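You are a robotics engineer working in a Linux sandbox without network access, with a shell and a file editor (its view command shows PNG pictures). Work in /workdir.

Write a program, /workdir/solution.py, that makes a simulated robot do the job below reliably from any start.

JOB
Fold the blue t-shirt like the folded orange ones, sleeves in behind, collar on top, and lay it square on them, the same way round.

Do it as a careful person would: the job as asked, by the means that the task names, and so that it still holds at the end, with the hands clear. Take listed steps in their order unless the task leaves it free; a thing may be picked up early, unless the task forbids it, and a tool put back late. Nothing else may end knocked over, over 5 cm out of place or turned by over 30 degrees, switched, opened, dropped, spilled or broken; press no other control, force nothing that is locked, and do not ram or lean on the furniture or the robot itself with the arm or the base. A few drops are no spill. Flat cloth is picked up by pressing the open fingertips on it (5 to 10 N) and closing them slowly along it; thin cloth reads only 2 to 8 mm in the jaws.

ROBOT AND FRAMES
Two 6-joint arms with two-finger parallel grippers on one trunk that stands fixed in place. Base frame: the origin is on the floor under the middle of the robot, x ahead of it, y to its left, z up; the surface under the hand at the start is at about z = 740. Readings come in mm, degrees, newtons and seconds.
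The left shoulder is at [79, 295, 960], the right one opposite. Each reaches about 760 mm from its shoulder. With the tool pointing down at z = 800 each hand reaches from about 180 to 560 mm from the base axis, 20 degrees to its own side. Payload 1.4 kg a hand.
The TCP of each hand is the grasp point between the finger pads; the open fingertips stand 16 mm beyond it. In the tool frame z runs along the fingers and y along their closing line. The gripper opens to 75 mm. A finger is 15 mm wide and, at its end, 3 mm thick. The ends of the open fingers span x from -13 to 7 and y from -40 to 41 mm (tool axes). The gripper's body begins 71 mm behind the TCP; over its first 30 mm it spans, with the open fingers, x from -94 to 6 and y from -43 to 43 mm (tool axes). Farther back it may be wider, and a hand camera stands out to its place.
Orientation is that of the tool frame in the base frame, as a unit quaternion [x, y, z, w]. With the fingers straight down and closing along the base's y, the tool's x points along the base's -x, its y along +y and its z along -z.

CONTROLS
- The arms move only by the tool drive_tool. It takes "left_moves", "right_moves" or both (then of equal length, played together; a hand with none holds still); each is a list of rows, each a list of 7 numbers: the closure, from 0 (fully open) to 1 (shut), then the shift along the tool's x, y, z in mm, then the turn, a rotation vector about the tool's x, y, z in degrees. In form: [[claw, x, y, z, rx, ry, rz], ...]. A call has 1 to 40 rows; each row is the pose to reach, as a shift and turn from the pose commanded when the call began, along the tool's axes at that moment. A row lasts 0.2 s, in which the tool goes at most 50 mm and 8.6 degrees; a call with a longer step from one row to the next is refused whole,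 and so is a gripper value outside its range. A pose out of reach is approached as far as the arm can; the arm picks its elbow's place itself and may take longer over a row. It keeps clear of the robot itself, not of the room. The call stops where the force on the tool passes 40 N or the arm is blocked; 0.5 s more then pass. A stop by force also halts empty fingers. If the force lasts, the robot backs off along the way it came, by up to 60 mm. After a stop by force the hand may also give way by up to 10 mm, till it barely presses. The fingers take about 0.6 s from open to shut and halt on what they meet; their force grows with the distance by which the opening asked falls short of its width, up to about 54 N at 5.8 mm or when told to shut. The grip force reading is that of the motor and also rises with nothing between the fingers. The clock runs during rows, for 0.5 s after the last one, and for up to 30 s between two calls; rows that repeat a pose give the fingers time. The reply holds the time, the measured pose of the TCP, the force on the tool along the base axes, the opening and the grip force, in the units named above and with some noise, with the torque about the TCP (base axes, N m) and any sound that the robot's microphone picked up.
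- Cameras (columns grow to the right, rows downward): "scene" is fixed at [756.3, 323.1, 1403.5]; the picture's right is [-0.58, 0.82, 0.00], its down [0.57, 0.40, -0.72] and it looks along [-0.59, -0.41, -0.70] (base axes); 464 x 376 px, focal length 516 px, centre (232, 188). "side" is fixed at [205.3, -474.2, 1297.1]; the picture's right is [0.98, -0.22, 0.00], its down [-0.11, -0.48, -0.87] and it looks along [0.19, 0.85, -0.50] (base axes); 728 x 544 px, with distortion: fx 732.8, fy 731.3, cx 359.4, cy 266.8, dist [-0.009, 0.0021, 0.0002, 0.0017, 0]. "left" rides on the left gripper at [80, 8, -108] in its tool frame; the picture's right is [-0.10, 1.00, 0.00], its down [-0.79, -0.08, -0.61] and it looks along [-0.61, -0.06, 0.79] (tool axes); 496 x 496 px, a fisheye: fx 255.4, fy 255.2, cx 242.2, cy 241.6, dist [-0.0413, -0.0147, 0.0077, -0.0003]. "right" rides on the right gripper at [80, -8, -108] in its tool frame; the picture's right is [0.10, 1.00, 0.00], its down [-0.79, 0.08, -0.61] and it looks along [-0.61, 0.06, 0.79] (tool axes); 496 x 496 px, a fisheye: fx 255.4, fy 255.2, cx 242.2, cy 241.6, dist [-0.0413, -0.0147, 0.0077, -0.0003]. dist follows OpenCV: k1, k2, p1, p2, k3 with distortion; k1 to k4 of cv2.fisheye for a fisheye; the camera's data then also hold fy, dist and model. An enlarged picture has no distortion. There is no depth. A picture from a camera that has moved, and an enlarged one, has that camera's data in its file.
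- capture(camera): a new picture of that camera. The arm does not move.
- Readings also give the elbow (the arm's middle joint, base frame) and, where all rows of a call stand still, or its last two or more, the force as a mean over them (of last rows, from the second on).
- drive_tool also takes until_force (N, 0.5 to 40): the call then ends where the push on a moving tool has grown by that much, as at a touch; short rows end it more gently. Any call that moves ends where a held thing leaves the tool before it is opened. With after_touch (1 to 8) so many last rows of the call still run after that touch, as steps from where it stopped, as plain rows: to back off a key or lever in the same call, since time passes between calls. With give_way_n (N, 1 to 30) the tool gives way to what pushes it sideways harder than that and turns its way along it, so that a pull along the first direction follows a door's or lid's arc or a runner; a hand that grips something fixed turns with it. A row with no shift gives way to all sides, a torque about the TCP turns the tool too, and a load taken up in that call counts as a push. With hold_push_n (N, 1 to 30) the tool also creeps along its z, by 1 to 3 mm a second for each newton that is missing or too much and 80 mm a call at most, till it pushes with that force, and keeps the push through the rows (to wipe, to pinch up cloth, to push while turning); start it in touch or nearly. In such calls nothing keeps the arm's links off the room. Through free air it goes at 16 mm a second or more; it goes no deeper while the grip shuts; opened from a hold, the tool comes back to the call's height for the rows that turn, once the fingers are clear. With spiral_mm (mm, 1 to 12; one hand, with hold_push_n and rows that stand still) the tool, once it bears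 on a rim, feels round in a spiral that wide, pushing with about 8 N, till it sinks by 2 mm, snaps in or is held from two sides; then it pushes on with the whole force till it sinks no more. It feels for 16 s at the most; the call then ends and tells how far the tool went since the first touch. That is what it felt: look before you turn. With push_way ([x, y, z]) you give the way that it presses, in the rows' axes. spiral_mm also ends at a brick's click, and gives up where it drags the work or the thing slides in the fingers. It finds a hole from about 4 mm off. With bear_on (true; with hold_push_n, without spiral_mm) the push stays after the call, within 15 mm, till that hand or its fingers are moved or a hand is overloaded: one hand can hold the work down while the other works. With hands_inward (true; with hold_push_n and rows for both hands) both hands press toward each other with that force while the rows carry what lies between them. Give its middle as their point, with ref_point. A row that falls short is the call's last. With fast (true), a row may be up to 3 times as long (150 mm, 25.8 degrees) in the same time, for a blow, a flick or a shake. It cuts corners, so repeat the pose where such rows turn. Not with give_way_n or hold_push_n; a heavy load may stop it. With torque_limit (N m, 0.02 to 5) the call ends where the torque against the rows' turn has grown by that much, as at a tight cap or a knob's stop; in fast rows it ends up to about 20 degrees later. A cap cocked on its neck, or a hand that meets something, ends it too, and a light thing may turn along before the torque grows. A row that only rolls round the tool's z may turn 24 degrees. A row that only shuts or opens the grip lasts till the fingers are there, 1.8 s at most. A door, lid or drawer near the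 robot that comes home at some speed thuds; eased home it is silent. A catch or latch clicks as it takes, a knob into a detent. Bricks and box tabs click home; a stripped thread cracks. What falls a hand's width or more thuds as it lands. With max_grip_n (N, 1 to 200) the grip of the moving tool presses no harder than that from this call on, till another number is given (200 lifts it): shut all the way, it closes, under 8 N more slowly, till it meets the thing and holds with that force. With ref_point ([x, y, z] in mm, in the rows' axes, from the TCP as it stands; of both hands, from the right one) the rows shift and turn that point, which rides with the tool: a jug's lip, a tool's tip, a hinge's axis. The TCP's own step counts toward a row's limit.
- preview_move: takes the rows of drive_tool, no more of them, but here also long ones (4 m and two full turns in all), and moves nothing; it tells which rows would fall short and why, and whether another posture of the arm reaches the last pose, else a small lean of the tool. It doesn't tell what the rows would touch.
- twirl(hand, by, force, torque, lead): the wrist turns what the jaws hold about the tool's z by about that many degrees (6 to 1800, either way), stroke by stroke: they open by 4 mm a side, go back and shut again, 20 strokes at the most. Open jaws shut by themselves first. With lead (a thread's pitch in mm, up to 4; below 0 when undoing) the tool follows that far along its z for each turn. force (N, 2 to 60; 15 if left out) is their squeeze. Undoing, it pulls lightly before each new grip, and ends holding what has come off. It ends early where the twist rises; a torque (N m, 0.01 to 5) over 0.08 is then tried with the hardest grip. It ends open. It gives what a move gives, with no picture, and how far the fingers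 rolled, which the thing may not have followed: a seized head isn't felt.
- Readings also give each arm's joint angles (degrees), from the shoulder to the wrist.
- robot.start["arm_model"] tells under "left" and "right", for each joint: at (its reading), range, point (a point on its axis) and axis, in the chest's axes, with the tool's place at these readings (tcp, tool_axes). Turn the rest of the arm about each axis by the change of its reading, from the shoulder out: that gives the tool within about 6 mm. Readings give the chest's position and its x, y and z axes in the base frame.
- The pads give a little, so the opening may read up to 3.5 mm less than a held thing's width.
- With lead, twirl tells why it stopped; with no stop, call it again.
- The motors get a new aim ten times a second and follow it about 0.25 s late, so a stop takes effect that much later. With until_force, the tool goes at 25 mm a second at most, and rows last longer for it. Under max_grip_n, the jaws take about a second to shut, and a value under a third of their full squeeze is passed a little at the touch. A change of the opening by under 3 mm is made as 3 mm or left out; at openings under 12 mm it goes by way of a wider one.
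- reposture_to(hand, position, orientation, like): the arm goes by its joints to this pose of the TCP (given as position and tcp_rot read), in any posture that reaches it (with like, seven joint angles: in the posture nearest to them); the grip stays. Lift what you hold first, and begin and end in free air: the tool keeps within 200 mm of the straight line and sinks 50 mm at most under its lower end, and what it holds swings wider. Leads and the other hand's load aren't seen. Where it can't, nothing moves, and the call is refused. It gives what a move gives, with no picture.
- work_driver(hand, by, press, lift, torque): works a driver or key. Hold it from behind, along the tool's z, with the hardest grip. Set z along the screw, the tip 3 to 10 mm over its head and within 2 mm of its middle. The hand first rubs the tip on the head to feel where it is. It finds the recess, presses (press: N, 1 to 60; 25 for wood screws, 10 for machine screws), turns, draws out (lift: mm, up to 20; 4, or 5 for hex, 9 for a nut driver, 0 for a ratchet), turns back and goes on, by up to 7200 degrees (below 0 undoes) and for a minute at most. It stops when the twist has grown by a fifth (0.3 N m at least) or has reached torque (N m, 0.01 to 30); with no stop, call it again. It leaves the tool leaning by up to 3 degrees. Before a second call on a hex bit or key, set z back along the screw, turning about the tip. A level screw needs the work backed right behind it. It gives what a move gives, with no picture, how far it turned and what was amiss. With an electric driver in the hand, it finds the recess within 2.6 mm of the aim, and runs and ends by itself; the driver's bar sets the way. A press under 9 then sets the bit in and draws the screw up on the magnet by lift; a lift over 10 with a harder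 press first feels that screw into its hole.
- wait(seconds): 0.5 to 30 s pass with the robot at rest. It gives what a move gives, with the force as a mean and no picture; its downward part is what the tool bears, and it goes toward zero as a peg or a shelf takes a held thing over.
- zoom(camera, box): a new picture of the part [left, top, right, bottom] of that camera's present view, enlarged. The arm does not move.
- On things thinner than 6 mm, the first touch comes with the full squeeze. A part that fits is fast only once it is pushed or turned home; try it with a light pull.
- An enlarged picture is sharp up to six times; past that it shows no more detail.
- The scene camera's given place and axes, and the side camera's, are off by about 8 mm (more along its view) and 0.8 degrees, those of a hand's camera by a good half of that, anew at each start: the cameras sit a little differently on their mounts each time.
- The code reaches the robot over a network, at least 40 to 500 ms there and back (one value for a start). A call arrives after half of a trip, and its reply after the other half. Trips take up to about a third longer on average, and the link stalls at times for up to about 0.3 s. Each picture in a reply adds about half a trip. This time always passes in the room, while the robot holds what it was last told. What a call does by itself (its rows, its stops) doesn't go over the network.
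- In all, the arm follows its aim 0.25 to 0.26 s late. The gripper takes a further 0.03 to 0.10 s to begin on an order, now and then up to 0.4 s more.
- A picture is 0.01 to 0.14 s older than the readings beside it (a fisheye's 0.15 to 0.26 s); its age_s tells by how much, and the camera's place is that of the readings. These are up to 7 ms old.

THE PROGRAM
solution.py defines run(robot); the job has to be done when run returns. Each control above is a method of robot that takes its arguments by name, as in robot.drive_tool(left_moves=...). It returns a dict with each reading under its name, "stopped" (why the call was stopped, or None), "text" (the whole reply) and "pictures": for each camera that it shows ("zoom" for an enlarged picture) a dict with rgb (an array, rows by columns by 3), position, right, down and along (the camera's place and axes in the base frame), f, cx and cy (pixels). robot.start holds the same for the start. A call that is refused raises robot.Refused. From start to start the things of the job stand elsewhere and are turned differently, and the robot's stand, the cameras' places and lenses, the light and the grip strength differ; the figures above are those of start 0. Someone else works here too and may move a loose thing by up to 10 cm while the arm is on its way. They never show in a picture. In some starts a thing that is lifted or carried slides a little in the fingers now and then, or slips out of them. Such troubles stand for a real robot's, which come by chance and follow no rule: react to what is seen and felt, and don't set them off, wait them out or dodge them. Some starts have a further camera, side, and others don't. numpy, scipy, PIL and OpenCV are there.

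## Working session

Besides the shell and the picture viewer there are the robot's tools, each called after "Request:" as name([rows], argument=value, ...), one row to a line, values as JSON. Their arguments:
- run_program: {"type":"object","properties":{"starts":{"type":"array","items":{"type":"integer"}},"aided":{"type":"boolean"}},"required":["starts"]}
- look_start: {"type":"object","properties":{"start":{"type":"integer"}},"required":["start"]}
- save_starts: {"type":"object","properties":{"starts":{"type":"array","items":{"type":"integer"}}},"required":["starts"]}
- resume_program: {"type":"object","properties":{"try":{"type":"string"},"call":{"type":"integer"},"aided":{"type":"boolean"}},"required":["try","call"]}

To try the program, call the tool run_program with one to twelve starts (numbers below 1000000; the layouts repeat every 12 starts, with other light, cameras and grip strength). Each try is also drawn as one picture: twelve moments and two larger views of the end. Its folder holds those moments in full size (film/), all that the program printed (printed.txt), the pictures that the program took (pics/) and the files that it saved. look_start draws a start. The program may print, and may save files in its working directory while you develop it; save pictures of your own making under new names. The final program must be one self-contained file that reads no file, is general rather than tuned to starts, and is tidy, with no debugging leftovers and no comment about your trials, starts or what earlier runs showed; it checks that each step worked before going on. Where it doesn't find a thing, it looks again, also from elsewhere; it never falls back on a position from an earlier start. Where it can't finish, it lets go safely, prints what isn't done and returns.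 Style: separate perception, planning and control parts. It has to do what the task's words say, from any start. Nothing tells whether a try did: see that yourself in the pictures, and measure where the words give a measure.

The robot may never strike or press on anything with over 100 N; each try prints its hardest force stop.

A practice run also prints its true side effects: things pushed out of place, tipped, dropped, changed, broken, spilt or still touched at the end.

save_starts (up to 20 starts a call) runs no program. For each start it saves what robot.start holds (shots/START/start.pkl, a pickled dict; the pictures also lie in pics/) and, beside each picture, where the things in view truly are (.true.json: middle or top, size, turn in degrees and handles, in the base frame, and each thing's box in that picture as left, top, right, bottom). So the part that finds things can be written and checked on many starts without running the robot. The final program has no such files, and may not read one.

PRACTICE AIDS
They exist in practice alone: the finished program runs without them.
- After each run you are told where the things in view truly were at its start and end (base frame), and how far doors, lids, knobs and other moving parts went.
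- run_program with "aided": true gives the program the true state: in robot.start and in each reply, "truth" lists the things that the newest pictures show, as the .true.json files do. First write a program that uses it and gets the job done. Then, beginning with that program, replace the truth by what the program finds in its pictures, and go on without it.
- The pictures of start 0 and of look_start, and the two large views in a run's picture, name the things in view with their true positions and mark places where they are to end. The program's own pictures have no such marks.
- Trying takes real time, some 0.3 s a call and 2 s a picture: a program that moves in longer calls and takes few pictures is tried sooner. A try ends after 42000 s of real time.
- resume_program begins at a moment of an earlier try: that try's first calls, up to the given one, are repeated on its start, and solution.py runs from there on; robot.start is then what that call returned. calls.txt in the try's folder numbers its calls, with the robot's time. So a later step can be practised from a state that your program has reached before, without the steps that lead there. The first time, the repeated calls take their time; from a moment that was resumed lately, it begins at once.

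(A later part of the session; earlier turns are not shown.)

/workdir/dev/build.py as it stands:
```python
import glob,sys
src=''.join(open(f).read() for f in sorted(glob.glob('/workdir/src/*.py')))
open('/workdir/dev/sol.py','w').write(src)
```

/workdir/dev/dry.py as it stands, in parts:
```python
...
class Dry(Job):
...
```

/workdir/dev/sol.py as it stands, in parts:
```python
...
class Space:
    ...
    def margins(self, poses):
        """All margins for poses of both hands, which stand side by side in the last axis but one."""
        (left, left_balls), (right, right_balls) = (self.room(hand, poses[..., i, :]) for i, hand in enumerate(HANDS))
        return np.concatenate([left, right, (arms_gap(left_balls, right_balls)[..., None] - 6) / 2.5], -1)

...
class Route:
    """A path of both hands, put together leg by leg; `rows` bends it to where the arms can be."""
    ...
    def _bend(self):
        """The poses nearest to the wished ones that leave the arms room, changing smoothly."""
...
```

```bash
cd /workdir; cat src/g_control.py src/h_job.py; cat dev/dry.py dev/fake.py dev/dbg.py dev/kit.py
```

```text
# ======================================================================================
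# Control: the arms and their cameras
# ======================================================================================

MAX_ROWS, MAX_CALL_TURN, PLAIN_SHIFT, PLAIN_TURN = 40, 160.0, 49.5, 8.5


class Stopped(Failure):
    """A move did not run to its end."""


class Arms:
    """Plays rows of true poses on the robot, and takes pictures with the hands' cameras."""

    def __init__(self, robot, calibration):
        self.robot, self.calibration = robot, calibration
        self.space = Space(calibration)
        self.reply = robot.start
        self.aims = [self._read_frame(hand) for hand in HANDS]
        self.take_bearings()

    def _read_frame(self, hand):
        return (np.array(self.reply[hand + "_position"], float),
                Rotation.from_quat(self.reply[hand + "_tcp_rot"]).as_matrix())

    def _read_joints(self, hand):
        return np.delete(np.array(self.reply[hand + "_joint angles"], float), 2)

    def pose(self, hand):
        return self.calibration.true_pose(hand, self._read_joints(hand))

    def opening(self, hand):
        return self.reply[hand + "_grip_width"]

    def holds_cloth(self, hand):
        return 1.2 < self.opening(hand) < 16

    def take_bearings(self):
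        """Go on from where the hands truly are."""
        widths = np.array([min(self.opening(hand), OPENING) for hand in HANDS])
        self.row = Row(np.array([self.pose(hand) for hand in HANDS]), widths * (widths > 16), np.zeros(2))

    def picture(self, hand, box=None):
        if box is None:
            data = self.robot.capture(camera=hand)["pictures"][hand]
        else:
            data = self.robot.zoom(camera=hand, box=box)["pictures"]["zoom"]
        return self.calibration.locate(Picture(hand, data, self._read_joints(hand)))

    @contextlib.contextmanager
    def route(self):
        """A route from where the hands are, to be filled with legs; it is played as the block ends."""
        route = Route(self.space, self.row)
        yield route
        self.play(route.rows())

    def open_jaws(self):
        self.reply = self.robot.drive_tool(left_moves=[[0.0] * 7] * 3, right_moves=[[0.0] * 7] * 3)
        self.take_bearings()

    def _aims(self, row):
        """The TCP frames to command so that the soft arms truly stand and push as the row says."""
        aims = []
        for hand, pose, push in zip(HANDS, row.poses, row.pushes):
            joints = joints_for(hand, pose)
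            tip, axes = tool_frame(hand, self.calibration.readings_for(hand, joints) + yielding(hand, joints, push))
            aims.append((tip - FINGERTIP * axes[:, 2], axes))
        return aims

    def play(self, rows):
        while rows:
            moves, aims, fast = ([], []), self.aims, False
            for row in rows[:MAX_ROWS]:
                ahead = self._aims(row)
                turns = [turn_between(old[1], new[1]) for old, new in zip(self.aims, ahead)]
                if norm(np.array(turns)).max() > MAX_CALL_TURN:
                    break
                for i, (place, axes) in enumerate(ahead):
                    origin, frame = self.aims[i]
                    fast |= norm(place - aims[i][0]) > PLAIN_SHIFT or norm(turn_between(aims[i][1], axes)) > PLAIN_TURN
                    moves[i].append(np.r_[1 - row.widths[i] / OPENING, frame.T @ (place - origin), turns[i]].tolist())
                aims = ahead
            self._drive(moves, bool(fast), aims, rows[len(moves[0]) - 1])
            rows = rows[len(moves[0]):]

    def _drive(self, moves, fast, aims, last):
        preview = self.robot.preview_move(left_moves=moves[0], right_moves=moves[1])["text"]
        if "fall short" in preview:
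            raise Unreachable(preview)
        self.reply = self.robot.drive_tool(left_moves=moves[0], right_moves=moves[1], fast=fast)
        self.aims, self.row = aims, last
        if self.reply["stopped"] or "out of reach" in self.reply["text"]:
            self.aims = [self._read_frame(hand) for hand in HANDS]
            self.take_bearings()
            raise Stopped(self.reply["stopped"] or "a hand fell short")


# ======================================================================================
# The job. Each step looks whether the one before it worked, acts, and names the step that follows.
# ======================================================================================

MAX_STEPS = 22


class Job:
    def __init__(self, robot):
        self.calibration = Calibration(robot.start)
        self.arms = Arms(robot, self.calibration)
        self.space = self.arms.space
        self.planner = self.whereabouts = self.laid = None
        self.kinds = []

    def do(self):
        self.get_bearings()
        step, failures = self.spread, 0
        for _ in range(MAX_STEPS):
            try:
                step, failures = step(), 0
            except Failure as trouble:
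                print(f"{step.__name__}: {trouble}")
                self.set_down()
                failures += 1
                if failures > 1:
                    step = self.spread
            if step is None:
                return
        raise Failure("the shirt is not folded and stacked")

    # ---- Looking ----

    def take_pictures(self, poses):
        with self.arms.route() as route:
            route.move(poses, QUICK)
            route.pause(2)
        return [self.arms.picture(hand) for hand in HANDS]

    def sweep(self):
        return [picture for joints in SWEEP
                for picture in self.take_pictures({hand: pose_at(hand, np.array(joints, float)) for hand in HANDS})]

    def search(self, colour, heights, pictures=None):
        """Roughly where the garment of this colour is, from the picture of a sweep that shows the most of it."""
        surveys = [Survey([picture], self.calibration.table, colour, heights) for picture in pictures or self.sweep()]
        found = [survey for survey in surveys if survey.found]
        if not found:
            raise Failure(f"nothing {colour.__name__} is on the table")
        return np.median([survey.centre for survey in found], axis=0)

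    def get_bearings(self):
        pictures = self.sweep()
        if self.calibration.fit(pictures) < 0.6 and self.calibration.fit(self.sweep()) < 0.4:
            raise Failure("the table's edges are not clear")
        self.arms.take_bearings()
        pictures = [self.calibration.locate(picture) for picture in pictures]
        self.whereabouts = self.search(Picture.blue, FLAT, pictures)
        self.look_at_pile(self.search(Picture.orange, PILED, pictures))

    def survey(self, poses, colour, heights):
        pictures = self.take_pictures(poses)
        survey = Survey(pictures, self.calibration.table, colour, heights)
        if survey.found:
            outline = at_height(survey.outline, heights[-1])
            pictures += [self.arms.picture(picture.hand, picture.box_around(outline)) for picture in pictures]
            survey = Survey(pictures, self.calibration.table, colour, heights)
        return survey

    def overlook(self, place):
        near = min(HANDS, key=lambda hand: norm(place - shoulder(hand)[:2]))
        return {near: overlook_pose(self.space, near, place), OTHER[near]: survey_pose(OTHER[near], place)}

    def look_at_pile(self, place):
        for _ in range(3):
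            survey = self.survey(self.overlook(place), Picture.orange, PILED)
            if survey.found and survey.face_up and not survey.cut_off:
                known = self.space.pile
                self.space.pile = Rectangle.around(survey.outline).facing(survey.centre - survey.print_centre)
                if not known or norm(known.centre - self.space.pile.centre) > 20:
                    self.planner = Planner(self.space)
                return
            place = survey.centre if survey.found else self.search(Picture.orange, PILED)
        raise Failure("the pile of orange shirts was not found")

    def look_at_shirt(self, heights=FLAT):
        for attempt in range(3):
            poses = self.overlook(self.whereabouts) if attempt == 1 or heights == STACKED else {
                hand: survey_pose(hand, self.whereabouts) for hand in HANDS}
            survey = self.survey(poses, Picture.blue, heights)
            self.whereabouts = survey.centre if survey.found else self.search(Picture.blue, FLAT)
            if survey.found and (attempt == 2 or not survey.cut_off):
                return survey
        raise Failure("the blue shirt was not found")

    # ---- Handling ----

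    def pinch(self, poses, width, slide=(0.0, 0.0)):
        with self.arms.route() as route:
            (add_pinches if len(poses) > 1 else add_pinch)(route, poses, width, slide)
        if not all(self.arms.holds_cloth(hand) for hand in poses):
            raise Failure("a pinch came up empty")

    def pull_taut(self, span, height):
        """Spread the hands till they lag behind their aim; returns the length of the cloth between them."""
        gap = span.gap
        while span.gap - gap < 24 and span.gap < 600:
            span = span.moved(wider=55)
            try:
                with self.arms.route() as route:
                    route.move(span.poses(self.space, height), BRISK)
                    route.pause(1)
            except Unreachable:
                break
            gap = norm(self.arms.pose("left")[:3] - self.arms.pose("right")[:3])
        return gap - 8

    def tow(self, tow):
        self.pinch({tow.hand: tow.pose}, NARROW, -(GRIP - 3) * heading(tow.stops[0][2]))
        with self.arms.route() as route:
            add_tow(route, tow.hand, tow.stops)
        self.whereabouts = tow.stops[-1][0] - 100 * heading(tow.stops[-1][2])

    def set_down(self):
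        """After a mishap: lay on the table whatever still hangs from a hand, open the jaws and lift them."""
        for _ in range(3):
            self.arms.take_bearings()
            holding = [hand for hand in HANDS if self.arms.holds_cloth(hand) and self.arms.pose(hand)[2] > TABLE_Z + 100]
            try:
                with self.arms.route() as route:
                    route.jaws([hand for hand in HANDS if hand not in holding], OPENING)
                    route.pause(2)
                    if holding:
                        add_lowering(route, holding[-1], self.planner.home)
                        self.whereabouts = self.planner.home.span.moved(150).middle
                    route.move({hand: lifted(route.end(hand), max(TABLE_Z + 130 - route.end(hand)[2], 0)) for hand in HANDS}, BRISK)
                return
            except Failure as trouble:
                print(f"letting go: {trouble}")
        self.arms.open_jaws()

    # ---- Steps ----

    def spread(self, survey=None):
        """Hang the shirt from both hands, shake it and lay it out; from a fold line, this makes the first long fold."""
        lie = Lie(survey or self.look_at_shirt())
        holds = list(outline_holds(lie.survey, self.laid))
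        if lie.known:
            holds += [*lengthwise_holds(lie), *corner_holds(lie)]
        holds.sort(key=lambda hold: hold.cost + 0.5 * self.kinds[-4:].count(hold.kind) * (hold.kind != "outline"))
        hold, poses, lay, collar = self.planner.spreading(lie, holds, self.arms.row)
        self.kinds.append(hold.kind)
        self.laid = None
        self.pinch(poses, hold.width)
        hanging, height = lay.span.moved(0.45 * lay.travel, -12), hold.hang + 70
        with self.arms.route() as route:
            add_carry(route, hanging, height, QUICK)
        if hold.slack:
            hanging = replace(hanging, gap=self.pull_taut(hanging, height) - 10)
            found = self.planner.lay(hold, hanging.gap + 10, np.sign(lay.travel), collar)
            lay = replace(found, span=replace(found.span, yaws=lay.span.yaws, limit=lay.span.limit))
        with self.arms.route() as route:
            route.move(hanging.poses(self.space, height), BRISK)
            add_shakes(route, hanging, height)
            add_lay(route, lay.span, lay.travel, hold.hang, 8 if hold.lengthwise else 13)
        self.laid, self.whereabouts = lay.span, lay.span.moved(0.45 * lay.travel).middle
        return self.tuck if collar else self.spread

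    def tuck(self):
        """Fold the second side in behind, which leaves a strip."""
        survey = self.look_at_shirt()
        fold = second_fold(Lie(survey))
        if fold is None:
            return self.spread(survey)
        poses, way = self.planner.tucking(*fold)
        self.laid = None
        self.pinch(poses, NARROW, GRIP * fold[1])
        with self.arms.route() as route:
            add_tuck(route, Span.held_by(poses), way)
        return self.halve

    def halve(self):
        """Lift the strip by its middle and lay it with the lower half underneath."""
        survey = self.look_at_shirt(FOLDED)
        strip = survey.face_up and survey.box(survey.print_centre - survey.centre)
        if not strip or not is_neat(survey, strip, (440, 505), (170, 232), 18):
            return self.spread(survey)
        middle = strip.point(strip.local(survey.outline)[:, 0].max() - FOLDED_LENGTH, 0)
        across = left_of(strip.along)
        edges = survey.shape.stretch(middle, across) + [SIDE_INSET, -SIDE_INSET]
        cost, poses = self.planner.halving_poses(Span.between(*(middle + edges[::-1, None] * across)))
        if cost > 6:
            self.tow(self.planner.haul(strip, (0, 180), lambda moved: self.planner.halving_cost(moved.centre, moved.angle)))
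            return self.halve
        lay = self.planner.packet_lay(Span.held_by(poses), strip.width + 15)
        hang = FOLDED_LENGTH - GRIP
        self.pinch(poses, NARROW)
        with self.arms.route() as route:
            add_carry(route, lay.span.moved(lay.travel), hang + 40, BRISK)
            add_lay(route, lay.span, lay.travel, hang, 15)
        self.whereabouts = lay.span.moved(hang / 2).middle
        return self.stack

    def stack(self):
        """Draw the folded shirt up onto the pile."""
        self.look_at_pile(self.space.pile.centre)
        survey = self.look_at_shirt(FOLDED)
        packet = survey.face_up and survey.box(survey.centre - survey.print_centre)
        if not packet or not is_neat(survey, packet, (205, 280), (175, 260), 30):
            return self.spread(survey)
        cost = lambda moved: self.planner.stacking_cost(replace(moved, centre=moved.centre[None]))[0]
        if cost(packet) > 6:
            self.tow(self.planner.haul(packet, (90, -90, 180), cost))
            return self.stack
        self.tow(self.planner.stacking(packet))
        return self.inspect

    def inspect(self):
        self.whereabouts = self.space.pile.centre
        self.look_at_shirt(STACKED)


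def is_neat(survey, box, lengths, widths, ragged):
    return (lengths[0] < box.length < lengths[1] and widths[0] < box.width < widths[1]
            and box.outside(survey.outline).max() < ragged)


def run(robot):
    job = Job(robot)
    try:
        job.do()
        print("The blue shirt lies folded on the pile.")
    except (Failure, robot.Refused) as trouble:
        job.set_down()
        print(f"Not done: {trouble}")
"""planner dry run: the cloth is a polygon that does what it should"""
import sys;sys.path.insert(0,'/workdir/dev')
from fake import *
def synth2(P,printed=None):
    S=Survey.__new__(Survey);S.grid=g=Grid(P.mean(0)-450,P.mean(0)+450,CELL);S.cut_off=False
    S._describe(filled(g,P),norm(g.points-printed)<47 if printed is not None else np.zeros(g.shape,bool));return S
def clip(P,side,hem,top):
    P=resample(P,5.);lim=hem+(top-hem)*P[:,1]/447;P[:,0]=side*np.minimum(side*P[:,0],lim);return P
class Dry(Job):
    def __init__(s,st,collar,face):
        s.fake=Fake(st%8);s.fake.verbose=False;C=load_cal(f'013_start{st}')
        if st==8: C.table=replace(C.table.facing(heading(45)),length=1300.);C.table.centre=C.table.point(-(1300-load_cal('013_start8').table.facing(heading(45)).length)/2,0)
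        s.calibration=C;s.arms=Arms(s.fake,C);s.space=s.arms.space;s.space.pile=replace(pile_of(C,st),length=234,width=205);s.planner=Planner(s.space);s.laid=None;s.kinds=[];s.shapes=[];s.marks=[]
        s.fake.reply0=s.fake.reply;s.fake.reply=lambda:{**s.fake.reply0(),**{h+'_grip_width':5. if s.closed[h] else 60. for h in HANDS}};s.closed={h:False for h in HANDS}
        d=s.fake.drive_tool
        def drive(**kw):
            for h in HANDS: s.closed[h]=kw[h+'_moves'][-1][0]>.95
            return d(**kw)
        s.fake.drive_tool=drive
        H=s.planner.home;print(' home',H.span.middle,H.span.angle,H.travel,round(H.cost,1));s.whereabouts=H.span.middle
        s.sp=Spread(H.span.moved(150).middle,H.span.angle+90*collar);s.face=face;s.own=clip(SHIRT,1 if s.sp.across@heading(H.span.angle)<0 else -1,150,150)
        P=s.planner;sp=P.spreading
        def spreading(lie,holds,start):
            r=sp(lie,holds,start);s.last=r;h,poses,lay,col=r;s.marks+=[p[:2] for p in poses.values()]
            print('  ',h.kind,round(h.cost,1),'rank',[id(x) for x in holds].index(id(h)),'lay',lay.span.middle,lay.span.angle,lay.travel,round(lay.cost,1),col,[p[3:5] for p in poses.values()]);return r
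        P.spreading=spreading;pl=P.packet_lay
        def packet_lay(*a): s.pl=r=pl(*a);print('   packet',r.span.middle,r.span.angle,r.travel,round(r.cost,1),np.array(r.span.yaws));return r
        P.packet_lay=packet_lay
    def get_bearings(s): pass
    def look_at_pile(s,p): s.go(s.overlook(p))
    def go(s,poses):
        with s.arms.route() as r: r.move(poses,QUICK)
    def look_at_shirt(s,heights=FLAT):
        s.go(s.overlook(s.whereabouts) if heights==STACKED else {h:survey_pose(h,s.whereabouts) for h in HANDS});P=s.sp.on_table(s.own);s.shapes.append(P)
        return synth2(P,s.sp.on_table(PRINT) if s.face else None)
    def pull_taut(s,span,h): return span.gap+10
    def spread(s,survey=None):
        if survey: print('   REJECTED');raise SystemExit
        r=super().spread();h,poses,lay,col=s.last
        own=s.sp.own(h.spots);side=np.sign(own[0,0]);top='left' if norm(poses['left'][:2]-h.spots[1])<1 else 'right'
        ang=lay.span.angle+90*SIDE[top];back=np.sign(lay.travel)*heading(lay.span.angle);was=np.sign(h.body@heading(Span.held_by(poses).angle))
        if was!=np.sign(lay.travel): s.face=not s.face
        sp=Spread(np.zeros(2),ang);side=-np.sign(sp.across@back)
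        s.sp=Spread(lay.span.middle-25*back-sp.on_table((side*abs(own[:,0]).mean(),own[:,1].mean())),ang);s.own=clip(SHIRT,side,*(abs(own[:,0])));s.side=side
        return r
    def tuck(s):
        r=super().tuck();s.own=clip(s.own,-s.side,HEM_FOLD,TOP_FOLD);print('   tucked');return r
    def pinch(s,poses,*a):
        s.marks+=[p[:2] for p in poses.values()];print('      pinch',*[np.round(p[[0,1,3,4]]) for p in poses.values()]);super().pinch(poses,*a)
    def halve(s):
        r=super().halve()
        if r==s.stack:
            s.own=s.own.copy();s.own[:,1]=np.maximum(s.own[:,1],226);sp=Spread(np.zeros(2),s.pl.span.angle);s.sp=Spread(s.pl.span.moved(-GRIP).middle-sp.on_table((0,226)),sp.angle)
        return r
    def tow(s,t):
        super().tow(t);(a,_,w0),(b,_,w1)=t.stops[0],t.stops[-1];R=rot_z(w1-w0)[:2,:2];s.sp=Spread(b+R@(s.sp.origin-a),s.sp.angle+w1-w0)
        print('   tow',t.hand,a,round(w0),'->',b,round(w1),'pile',round(s.space.pile.angle));s.marks+=[p for p,_,_ in t.stops]
    def set_down(s): print('   SET DOWN');traceback.print_exc(limit=-3);raise SystemExit
def picture(J,name):
    im=np.full((400,500,3),255,np.uint8);T=lambda P:np.stack([250-np.asarray(P)[...,1]/3.6,330-np.asarray(P)[...,0]/3.6],-1).astype(np.int32)
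    cv2.polylines(im,[T(J.calibration.table.corners()),T(np.array([[163,437],[163,-437],[-100,-437],[-100,437]]))],True,(0,0,0));cv2.fillPoly(im,[T(J.space.pile.corners())],(80,160,255))
    for k,P in enumerate(J.shapes): cv2.polylines(im,[T(P)],True,[(200,200,200),(255,0,0),(0,160,0),(0,0,255),(200,0,200),(200,160,0),(0,120,200),(0,0,0)][k%8],1)
    for p in J.marks: cv2.circle(im,tuple(T(p).tolist()),2,(0,0,0),-1)
    cv2.putText(im,name,(5,390),0,.6,(0,0,0),1);return im
if __name__=='__main__':
    ims=[]
    for a in sys.argv[2:]:
        st,collar,face=a.split(',');print('LAYOUT',a);t=time.time();J=Dry(int(st),int(collar),int(face))
        try: J.do()
        except SystemExit: pass
        print('  time',round(time.time()-t),'sim',round(J.fake.t));ims.append(picture(J,a))
    while len(ims)%3: ims.append(ims[0]*0)
    cv2.imwrite(sys.argv[1],np.vstack([np.hstack(ims[i:i+3]) for i in range(0,len(ims),3)]))
"""kinematic stand-in to catch errors before a slow run"""
from kit import *
def frame_joints(h,p,R):
    yaw,lean,tilt=Rotation.from_matrix(R@TOOL_DOWN).as_euler("ZXY",degrees=True);return joints_for(h,np.r_[p+16*R[:,2],yaw,-tilt,lean])
class Fake:
    class Refused(Exception):pass
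    def __init__(s,st,aim=None):
        s.start=pickle.load(open(f'/workdir/shots/{st}/start.pkl','rb'));s.st=st;s.t=0;s.verbose=True
        s.truth=pickle.load(open(f'/workdir/dev/cal_{st}.pkl','rb'))[2];s.start['truth']=s.truth
        s.p={h:(np.array(s.start[h+'_position']),Rotation.from_quat(s.start[h+'_tcp_rot']).as_matrix()) for h in HANDS}
        if aim:
            a=pickle.load(open(f'/workdir/runs/{aim}.pkl','rb'));s.p=dict(a) if isinstance(a,dict) else dict(zip(HANDS,a));s.start.update(s.reply())
    def reply(s):
        r={'stopped':None,'text':'','time_s':round(s.t,1),'truth':s.truth}
        for h in HANDS:
            r[h+'_position']=s.p[h][0].tolist();r[h+'_tcp_rot']=Rotation.from_matrix(s.p[h][1]).as_quat();r[h+'_force']=[0,0,0];r[h+'_grip_width']=5.
            r[h+'_joint angles']=np.insert(frame_joints(h,*s.p[h]),2,0)
        return r
    def drive_tool(s,fast=False,**kw):
        for h in HANDS:
            if h+'_moves' not in kw: continue
            p0,R0=s.p[h];assert len(kw[h+'_moves'])<=40
            for row in kw[h+'_moves']:
                p,R=p0+R0@row[1:4],R0@rot_vector(row[4:]);k=3 if fast else 1
                assert 0<=row[0]<=1 and norm(p-s.p[h][0])<=50*k and norm(turn_between(s.p[h][1],R))<=8.6*k,(norm(p-s.p[h][0]),norm(turn_between(s.p[h][1],R)))
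                s.p[h]=p,R
            n=len(kw[h+'_moves'])
        s.t+=n*.2+.8;return s.reply()
    def wait(s,seconds): s.t+=seconds;return s.reply()
    def capture(s,camera): return {'pictures':{camera:s.start['pictures'][camera]},'truth':s.truth}
    def zoom(s,camera,box): return {'pictures':{'zoom':s.start['pictures'][camera]},'truth':s.truth}
    def preview_move(s,**kw):
        Q={}
        for h in HANDS:
            p0,R0=s.p[h];Q[h]=np.array([frame_joints(h,p0+R0@row[1:4],R0@rot_vector(row[4:])) for row in kw[h+'_moves']])
        m=[joint_margins(Q[h]) for h in HANDS];B=[arm_balls(h,Q[h]) for h in HANDS];b=[body_gap(h,x) for h,x in zip(HANDS,B)];g=arms_gap(*B)
        if s.verbose: print('preview',len(g),'joint',[int(v.min()) for v in m],'body',[int(v.min()) for v in b],'arms',int(g.min()),'at',g.argmin(),'roll',[int(abs(Q[h][:,5]).max()) for h in HANDS])
        return {'text':'every row is in reach'}
"""development wrapper: logs every call and saves pictures"""
import sys,os,time,pickle,traceback
sys.path.insert(0,'/workdir/dev')
import numpy as np
np.set_printoptions(precision=1,suppress=True,linewidth=200)
LOG=None
def log(*a):
    global LOG
    if LOG is None: LOG=open('log.txt','a')
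    print(*a,file=LOG,flush=True)
def start_no(): return int(os.getcwd().split('start')[-1].split('_')[0])
def blue(truth):
    for t in truth or []:
        if t['name'].startswith('blue'): return t
class Spy:
    def __init__(s,robot):
        s.r=robot;s.start=robot.start;s.Refused=robot.Refused;s.n=0;s.last=robot.start;s.truth=robot.start.get('truth');s.t0=time.time();s.tag=''
    def __getattr__(s,name):
        def call(**kw):
            t=time.time();r=getattr(s.r,name)(**kw);s.n+=1
            if name=='preview_move':
                if 'every row' not in r['text']: log('PREVIEW',r['text'])
                return r
            if blue(r.get('truth')): s.truth=r['truth']
            if name in('capture','zoom'):
                pic=dict(r['pictures']['zoom' if name=='zoom' else kw['camera']])
                pickle.dump({'pic':pic,'cam':kw['camera'],'read':{k:v for k,v in s.last.items() if k not in('pictures','arm_model')},'truth':r.get('truth')},open(f"shot_{s.n:03d}_{kw['camera']}{'_z' if name=='zoom' else ''}.pkl",'wb'))
                log(f"#{s.n} {name} {kw['camera']} real={time.time()-t:.0f}")
            else:
                if 'time_s' in r: s.last=r
                pickle.dump((s.n,name,kw,{k:v for k,v in r.items() if k!='pictures'}),open('calls.pkl','ab'))
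                n=max([len(v) for k,v in kw.items() if k.endswith('_moves')]+[0])
                log(f"#{s.n} {name} t={r.get('time_s')} real={time.time()-t:.0f}/{time.time()-s.t0:.0f} rows={n}",{k:v for k,v in kw.items() if not k.endswith('_moves')} or '',
                    *[f"{h[0].upper()} {np.round(r[h+'_position']).astype(int).tolist()} F{np.round(r[h+'_force']).astype(int).tolist()} w{r[h+'_grip_width']}" for h in('left','right') if h+'_position' in r],r.get('stopped') or '')
                extra=[l for l in r['text'].split('\n') if l and not l.startswith(('left_','right_','time_s','chest','left joints','right joints','truth'))]
                if extra: log('    TEXT',' | '.join(extra)[:400])
            return r
        return call
def draw(S,name,marks=(),polys=(),half=380):
    """top view mosaic: robot at the bottom, its left on the left"""
    import cv2,sol
    c=S.centre if S.found else np.array([450,50.]);g=sol.Grid(c-half,c+half,1.5);best=np.full(g.shape,-1e9);im=np.zeros((*g.shape,3),np.float32)
    for p in S.pictures:
        px=g.pixels(p,sol.CLOTH_Z);ok=sol.sample(~sol.grow(sol.shrink(p.robot(),2),4),px)>.9
        w=np.where(ok,-sol.norm(g.points-p.position[:2])*(1 if p.fisheye is not None else .5),-1e8);u=w>best;im[u]=sol.sample(p.rgb,px)[u];best[u]=w[u]
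    im=np.clip(im*1.25,0,255).astype(np.uint8)[...,::-1].copy()
    T=lambda P:(g.shape[0]-1-g.to_cells(P)[...,::-1]).astype(np.int32)
    im=im.transpose(1,0,2)[::-1,::-1].copy()
    if S.found: cv2.polylines(im,[T(S.outline)],True,(255,255,255),1)
    for P in polys: cv2.polylines(im,[T(np.asarray(P))],True,(0,0,255),1)
    for p,t,col in marks:
        q=tuple(map(int,T(np.asarray(p)[:2])));cv2.circle(im,q,4,col,-1);cv2.putText(im,t,(q[0]+5,q[1]-3),0,.5,col,1)
    if name: cv2.imwrite(name,im)
    return im
"""helpers for trials"""
from dbg import *
from sol import *
import sol
NAMES=['H0','H1','S0','S1']
PILES={k:((v[0],v[1],771),v[2]) for k,v in enumerate([(560,-316,-92),(450,-377,-80),(494,-412,-107),(443,-321,-93),(141,-578,-158),(611,74,-58),(536,-462,-105),(416,-426,-103),(109,-698,-122),(512,-353,-114),(469,-330,-65),(569,-292,-111)])}
def mine(C,p): return rot_z((C.errors['right'][0]-C.errors['left'][0])/2)@np.array(p,float)
def pile_of(C,st):
    c,yaw=PILES[st%12];return Rectangle(mine(C,c)[:2],yaw+90+bearing(mine(C,[1,0,0])),244,215)
def load_cal(run):
    C=pickle.load(open(f'/workdir/runs/{run}/cal.pkl','rb'))
    if int(run[:3])<14: C.mounts={h:(s-[0,0,16],l) for h,(s,l) in C.mounts.items()}
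    return C
def resume(robot,cal,aim):
    C=load_cal(cal);A=Arms(robot,C);a=pickle.load(open(f'/workdir/runs/{aim}.pkl','rb'));A.aims=[a[h] for h in HANDS] if isinstance(a,dict) else a
    A.row.widths=np.array([40.,40]);A.space.pile=pile_of(C,start_no());return C,A
def save(A,tag): pickle.dump(A.aims,open(f'aim_{tag}.pkl','wb'))
def box_for(pic,pts,pad=10):
    px=pic.project(np.c_[pts,np.full(len(pts),750.)]);lo,hi=px.min(0)-pad,px.max(0)+pad;s=min((hi-lo).max(),495);c=np.clip((lo+hi)/2,s/2,496-s/2)
    return [*(c-s/2),*(c+s/2)]
def do(A,r): t=time.time();rows=r.rows();log('  planned',len(r.wish),'points',len(rows),'rows',round(time.time()-t,2));A.play(rows)
def see(A,C,robot,tag,marks=(),move=True,at=(450,50)):
    if move: r=A.route();r.move({h:survey_pose(h,np.array(at)) for h in HANDS},QUICK);r.pause(2);do(A,r)
    P=[A.picture(h) for h in HANDS];S=Survey(P,C.table)
    S=Survey(P+[A.picture(p.hand,box_for(p,S.outline,14)) for p in P],C.table)
    save(A,tag);b=blue(robot.truth);S.own=np.array([mine(C,p)[:2] for p in b['own_corners']+[b['neck']]]);S.fit=fit_spread(S)[0]
    draw(S,f'top_{tag}.png',[(p,n,(0,255,255)) for p,n in zip(S.own,NAMES+['N'])]+[(p,'',(0,255,0)) for p in marks],[S.fit.on_table(SHIRT)],half=330)
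    log('LOOK',tag,'call',robot.n,'area',int(S.area),'print',int(S.print_area),'fit',S.fit,Rectangle.around(S.outline),b)
    return S
def edge_point(S,p,d):
    t=np.arange(0,400,1.);o=S.shape.outside(p+t[:,None]*d)>0
    return p+t[np.argmax(o)]*d
def straight_edge(S,p,d,half=130):
    E=np.array([edge_point(S,p+t*left_of(d),d) for t in np.linspace(-half,half,11)]);c=E.mean(0);v=np.linalg.svd(E-c)[2][0]
    n=left_of(v);return c,n*np.sign(n@d)
def strip_frame(S,up):
    R=Rectangle.around(S.outline);v=R.along if R.length>R.width else left_of(R.along);v=v*np.sign(v@up)
    c1,n1=straight_edge(S,R.centre,left_of(v),110);c2,n2=straight_edge(S,R.centre,-left_of(v),110)
    v=-left_of(unit(n1-n2));c=(c1+c2)/2;t=(S.outline-c)@v;hem=edge_point(S,c,-v)
    log('STRIP width',norm(c1-c2),'length',t.max()-(hem-c)@v)
    return hem,v,t.max()-(hem-c)@v
def grab(A,P,width,slides=None):
    r=A.route();add_pinch(r,P,width,slides);do(A,r)
    log('GRAB',*[(h,p,'err',A.pose(h)-p,A.opening(h)) for h,p in P.items()])
    if min(A.opening(h) for h in P)<1.2: raise Failure('empty')
def holding(A,P):
    r=A.route();r.jaws(P,0.);return r
def synth(P):
    S=Survey.__new__(Survey);S.grid=g=Grid((-100,-900),(1000,800),CELL);S.mask=filled(g,P);S.shape=Shape(g,S.mask);S.print_area=0
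    S.outline=resample(P,4.);S.outline=S.outline if polygon_area(S.outline)>0 else S.outline[::-1];S.centre=g.points[S.mask].mean(0);return S
```

```bash
cd /workdir; python3 dev/build.py; python3 dev/dry.py /tmp/a.png 3,-1,0 3,1,1 4,1,1; cat dev/exp8.py dev/exp9.py
```

```text
LAYOUT 3,-1,0
 home [320. 100.] -5.0 350.0 4.4
   fold 0.0 rank 0 lay [300.  40.] 0.0 362.25 0.0 None [array([-103.7,    0. ]), array([86.3, 20. ])]
      pinch [ 586.  299. -104.    0.] [ 560. -107.   86.   20.]
   fold 0.0 rank 0 lay [540. 160.] -5.0 -362.25 1.1 right [array([91.4,  0. ]), array([91.4,  0. ])]
      pinch [474. 242.  91.   0.] [ 484. -164.   91.    0.]
      pinch [417. 376.  85.   0.] [371. -32.  85.   0.]
   tucked
   packet [440. 180.] -30.0 238.5 2.1 [90. 90.]
      pinch [550. 157.  -5.  15.] [380. 172.  -5.  35.]
halve: the arms have no room for this move
   SET DOWN
  time 14 sim 48
LAYOUT 3,1,1
 home [320. 100.] -5.0 350.0 4.4
   fold 0.0 rank 0 lay [540.  20.] -5.0 -337.25 1.6 left [array([-116.3,    0. ]), array([83.7, 10. ])]
      pinch [ 592.  264. -116.    0.] [ 547. -143.   84.   10.]
      pinch [407. 238.  85.   0.] [ 383. -172.   85.    0.]
   tucked
   packet [400.   0.] -5.0 238.5 2.0 [-90. -90.]
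      pinch [379.  37.  -5.  35.] [550.  22.  -5.  30.]
      pinch [481. -84.  -5.   0.]
   tow right [481.1 -84.1] -95 -> [ 427.5 -418.2] -95 pile -5
  time 14 sim 60
LAYOUT 4,1,1
 home [ 320. -280.] 10.0 350.0 6.9
   fold 0.0 rank 0 lay [ 540. -300.] 15.0 -362.25 5.1 left [array([-81.3,  35. ]), array([-71.3,  30. ])]
      pinch [541. -51. -81.  35.] [ 603. -454.  -71.   30.]
      pinch [ 341. -140.  -75.   15.] [ 457. -533.  -75.    0.]
   tucked
      pinch [ 413. -120.   15.   30.]
   tow left [ 412.6 -119.9] 105 -> [412.4  30.1] 99 pile -69
   packet [ 380. -280.] 0.0 238.5 2.8 [260. 280.]
      pinch [ 361. -186.   -1.   35.] [ 530. -158.   19.   10.]
      pinch [ 468. -357.    0.    0.]
   tow right [ 468.  -357.1] -90 -> [  55.2 -610.8] -157 pile -69
  time 14 sim 71
from kit import *
def packet(A,robot,P,v,centre,ang,grip=25,top=0):
    w=heading(ang);turn=wrap(ang-bearing(v));mid=(P['left']+P['right'])[:2]/2;D=244-grip
    off={h:(P[h][:2]-mid)@left_of(v) for h in HANDS};off={h:o-4*np.sign(o) for h,o in off.items()}
    cost,E=together(*[A.space.stance(h,centre-(122-grip)*w+off[h]*left_of(w),P[h][YAW]+turn,30,15,P[h][TILT]) for h in HANDS]);log('END STANCE',cost,E)
    r=holding(A,P)
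    def to(c,z,k,speed): r.move({h:placed(P[h]+k*(E[h]-P[h]),c+off[h]*left_of(heading(bearing(v)+k*turn)),z) for h in HANDS},speed)
    to(mid,70,0,BRISK)
    for k in np.linspace(0,1,7)[1:]: to(mid+k*(centre+140*w-mid),70+(top+D+45-70)*min(1.7*k,1),k,BRISK)
    r.pause(2)
    for s,z,pace in((140,D+5,.6),(80,D-40,.8),(-122+grip+45,48,.8),(-122+grip,15,.5)): to(centre+s*w,top+z,1,pace*BRISK)
    add_release(r,HANDS,-w);do(A,r)
def frame(S,up):
    R=Rectangle.around(S.outline);v=max((heading(R.angle+90*k) for k in range(4)),key=lambda d:d@up)
    e,n=straight_edge(S,R.centre,-v,70);v=-n;l=[edge_point(S,R.centre,d*left_of(v)) for d in(1,-1)];t=(S.outline-e)@v
    c=(l[0]+l[1])/2;c=c+v*((e-c)@v+t.max()/2);log('PACKET',c,bearing(v),t.max(),norm(l[0]-l[1]));return Rectangle(c,bearing(v),t.max(),norm(l[0]-l[1]))
def look_pile(A,C,robot,tag):
    T=A.space.pile;az=bearing(T.centre-shoulder('right')[:2]);r=A.route()
    r.move({'right':np.r_[T.centre+85*heading(az),1040,az,30,0],'left':pose_at('left',np.array([45,-16,85,85,90,0.]))},QUICK);r.pause(2);do(A,r)
    for k in HANDS:
        q=A.picture(k);z=A.picture(k,box_for(q,Rectangle(T.centre,T.angle,340,340).corners()));cv2.imwrite(f'pile_{tag}_{k}.png',z.rgb[...,::-1])
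    cv2.imwrite(f'pile_{tag}_scene.png',robot.zoom(camera='scene',box=[90,90,290,290])['pictures']['zoom']['rgb'][...,::-1]);save(A,tag);log('END',robot.truth)
def side_drag(A,C,robot,F,lift,width=55):
    T=A.space.pile;n=-left_of(F.along);m=-left_of(T.along);a=F.point(0,-F.width/2)-(width/2+1)*n;b=T.point(0,-F.width/2)-(width/2+1)*m;L=norm(b-a)
    p=A.space.stance('right',a,F.angle).poses[0];P={'right':p}
    grab(A,P,width,{'right':-n*(width/2-3)});p=p+[0,0,0,wrap(T.angle-F.angle),0,0];r=holding(A,P)
    for s,z in((30,45),(70,lift),(L-130,lift),(L-60,41+22),(L,41+14)):
        r.move({'right':placed(p,a+s*unit(b-a),z)},140)
        if s==L-130: do(A,r);r=holding(A,P);cv2.imwrite('mid_scene.png',robot.zoom(camera='scene',box=[90,70,330,310])['pictures']['zoom']['rgb'][...,::-1])
    add_release(r,['right'],m);do(A,r)
AIM='012_start3/aim_1'
def run(robot):
    robot=Spy(robot);C,A=resume(robot,'009_start3',AIM)
    try:
        S=see(A,C,robot,0,move=False);hem,v,L=strip_frame(S,heading(96));mid=hem+(L-243)*v
        e=[edge_point(S,mid,d*left_of(v))-20*d*left_of(v) for d in(1,-1)]
        cost,P=together(*[A.space.stance(h,p,bearing(v)-90,10,height=.01) for h,p in zip(HANDS,e)]);log(cost,P)
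        for p in P.values(): p[2]=TABLE_Z
        r=A.route();r.move({'left':lifted(P['left'],150)+[-20,120,0,0,0,0],'right':lifted(P['right'],150)},QUICK);do(A,r)
        grab(A,{'right':P['right']},55)
        r=holding(A,['right']);r.pause(1);do(A,r);grab(A,{'left':P['left']},55)
        packet(A,robot,P,v,np.array([440,-20.]),0)
        S=see(A,C,robot,1);F=frame(S,heading(0));side_drag(A,C,robot,F,90);look_pile(A,C,robot,2)
    except Exception: log(traceback.format_exc())
from exp8 import *
import exp8
def run(robot):
    robot=Spy(robot);C,A=resume(robot,'009_start3',AIM)
    P={'left':np.array([317.2,67.2,740,3.7,20,0]),'right':np.array([497.9,78.7,740,3.7,25,0])}
    A.row=Row(np.array([P[h] for h in HANDS]),np.zeros(2),np.array([7.,0]));A.aims=A._aims(A.row);A.row.pushes=np.zeros(2)
    try:
        r=holding(A,P);r.move({h:lifted(P[h],60)+[4*SIDE[h],0,0,0,0,0] for h in HANDS},BRISK);do(A,r)
        for h in HANDS: cv2.imwrite(f'grip_{h}.png',A.picture(h,[170,150,330,310]).rgb[...,::-1])
        packet(A,robot,P,heading(93.7),np.array([440,-20.]),0)
        S=see(A,C,robot,1);F=frame(S,heading(0));side_drag(A,C,robot,F,90);look_pile(A,C,robot,2)
    except Exception: log(traceback.format_exc())Traceback (most recent call last):
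    next(self.gen)
    ~~~~^^^^^^^^^^
  File "/workdir/dev/sol.py", line 1483, in route
    self.play(route.rows())
              ~~~~~~~~~~^^
  File "/workdir/dev/sol.py", line 921, in rows
    raise Unreachable("the arms have no room for this move")
sol.Unreachable: the arms have no room for this move
```

```bash
cd /workdir; cat > /tmp/d1.py <<'E'
import sys;sys.path.insert(0,'/workdir/dev')
from dry import *
old=Route.rows
def rows(s):
    least,poses=s._bend()
    if least<0:
        m=s.space.margins(poses)
        for w,p,mm in zip(s.wish,poses,m): print(np.round(w[0]),np.round(w[1]),'|',np.round(p[0][3:]),np.round(p[1][3:]),round(mm.min(),1),mm.argmin())
    return old(s)
Route.rows=rows
J=Dry(3,-1,0)
try: J.do()
except SystemExit: pass
E
python3 /tmp/d1.py 2>&1 | tail -60
```

```text
Traceback (most recent call last):
  File "/workdir/dev/sol.py", line 1483, in route
    self.play(route.rows())
              ~~~~~~~~~~^^
  File "/tmp/d1.py", line 9, in rows
    return old(s)
  File "/workdir/dev/sol.py", line 921, in rows
    raise Unreachable("the arms have no room for this move")
sol.Unreachable: the arms have no room for this move
 home [320. 100.] -5.0 350.0 4.4
   fold 0.0 rank 0 lay [300.  40.] 0.0 362.25 0.0 None [array([-103.7,    0. ]), array([86.3, 20. ])]
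      pinch [ 586.  299. -104.    0.] [ 560. -107.   86.   20.]
   fold 0.0 rank 0 lay [540. 160.] -5.0 -362.25 1.1 right [array([91.4,  0. ]), array([91.4,  0. ])]
      pinch [474. 242.  91.   0.] [ 484. -164.   91.    0.]
      pinch [417. 376.  85.   0.] [371. -32.  85.   0.]
   tucked
   packet [440. 180.] -30.0 238.5 2.1 [90. 90.]
      pinch [550. 157.  -5.  15.] [380. 172.  -5.  35.]
[ 272.  216. 1107.  -21.   30.    1.] [ 249. -173. 1108.   34.   27.   -0.] | [-21.  30.   1.] [34. 27. -0.] 5.0 3
[ 303.  209. 1083.  -20.   29.    1.] [ 261. -148. 1083.   30.   28.   -0.] | [-20.  29.   1.] [30. 28.  0.] 10.8 3
[ 334.  203. 1059.  -18.   27.    1.] [ 273. -123. 1059.   25.   29.   -0.] | [-18.  27.   1.] [25. 29.  0.] 16.0 3
[ 365.  196. 1034.  -16.   25.    0.] [ 286.  -98. 1035.   21.   30.   -0.] | [-16.  25.   0.] [21. 30.  0.] 20.3 3
[ 395.  190. 1010.  -14.   24.    0.] [ 298.  -73. 1011.   17.   31.   -0.] | [-14.  24.   0.] [17. 31.  0.] 23.7 3
[426. 183. 986. -12.  22.   0.] [310. -48. 987.  12.  32.  -0.] | [-12.  22.   0.] [12. 32.  0.] 25.8 3
[457. 177. 962. -11.  20.   0.] [323. -23. 963.   8.  32.  -0.] | [-11.  20.   0.] [ 8. 33.  0.] 26.7 3
[488. 170. 938.  -9.  18.   0.] [335.   2. 938.   4.  33.  -0.] | [-9. 19.  0.] [ 4. 33.  0.] 26.0 3
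[519. 164. 914.  -7.  17.   0.] [347.  27. 914.  -1.  34.  -0.] | [-7. 17. -0.] [-1. 34.  0.] 23.2 3
[550. 157. 890.  -5.  15.   0.] [360.  52. 890.  -5.  35.   0.] | [-5. 16. -0.] [-5. 35.  0.] 7.4 2
[550. 157. 865.  -5.  15.   0.] [360.  52. 890.  -5.  35.   0.] | [-5. 16. -0.] [-5. 35.  0.] 13.7 2
[550. 157. 840.  -5.  15.   0.] [360.  52. 890.  -5.  35.   0.] | [-5. 15. -0.] [-5. 35.  0.] 15.0 16
[550. 157. 805.  -5.  15.   0.] [360.  52. 890.  -5.  35.   0.] | [-5. 15. -0.] [-5. 35.  1.] 13.8 16
[550. 157. 770.  -5.  15.   0.] [360.  52. 890.  -5.  35.   0.] | [-5. 15. -0.] [-5. 35.  1.] 12.2 16
[550. 157. 740.  -5.  15.  -0.] [360.  52. 890.  -5.  35.   0.] | [-5. 15.  0.] [-5. 35.  1.] 11.0 16
[550. 157. 740.  -5.  15.   0.] [360.  52. 890.  -5.  35.   0.] | [-5. 15.  0.] [-5. 35.  1.] 11.4 16
[550. 157. 740.  -5.  15.   0.] [360.  52. 890.  -5.  35.   0.] | [-5. 15.  0.] [-5. 35.  1.] 11.8 16
[550. 157. 740.  -5.  15.   0.] [360.  52. 890.  -5.  35.   0.] | [-5. 15.  0.] [-5. 35.  2.] 12.4 16
[550. 157. 740.  -5.  15.   0.] [360.  52. 890.  -5.  35.   0.] | [-5. 15.  0.] [-5. 36.  2.] 13.2 16
[550. 157. 740.  -5.  15.   0.] [360.  52. 890.  -5.  35.   0.] | [-5. 15.  0.] [-4. 36.  3.] 14.3 16
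[550. 157. 740.  -5.  15.   0.] [365.  82. 878.  -5.  35.   0.] | [-5. 17.  0.] [-4. 36.  4.] 5.2 16
[550. 157. 740.  -5.  15.   0.] [370. 112. 865.  -5.  35.   0.] | [-5. 21. -0.] [-2. 36.  7.] 1.7 16
[550. 157. 740.  -5.  15.   0.] [375. 142. 852.  -5.  35.   0.] | [-5. 23. -0.] [-2. 36.  8.] -3.2 16
[550. 157. 740.  -5.  15.   0.] [380. 172. 840.  -5.  35.   0.] | [-5. 24. -0.] [-3. 36.  5.] -1.6 16
[550. 157. 740.  -5.  15.   0.] [380. 172. 805.  -5.  35.   0.] | [-5. 22. -0.] [-4. 36.  2.] 0.2 16
[550. 157. 740.  -5.  15.   0.] [380. 172. 770.  -5.  35.   0.] | [-5. 20. -0.] [-5. 35.  0.] 6.8 10
[550. 157. 740.  -5.  15.   0.] [380. 172. 740.  -5.  35.   0.] | [-5. 17. -0.] [-5. 35.  0.] 6.1 10
[550. 157. 740.  -5.  15.   0.] [380. 172. 740.  -5.  35.   0.] | [-5. 16. -0.] [-5. 35.  0.] 6.1 10
[550. 157. 740.  -5.  15.   0.] [380. 172. 740.  -5.  35.   0.] | [-5. 16. -0.] [-5. 35.  0.] 6.1 10
[550. 157. 740.  -5.  15.   0.] [380. 172. 740.  -5.  35.   0.] | [-5. 15. -0.] [-5. 35.  0.] 6.1 10
[550. 157. 740.  -5.  15.   0.] [380. 172. 740.  -5.  35.   0.] | [-5. 15. -0.] [-5. 35.  0.] 6.1 10
[550. 157. 740.  -5.  15.   0.] [380. 172. 740.  -5.  35.   0.] | [-5. 15. -0.] [-5. 35.  0.] 6.1 10
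halve: the arms have no room for this move
   SET DOWN
```

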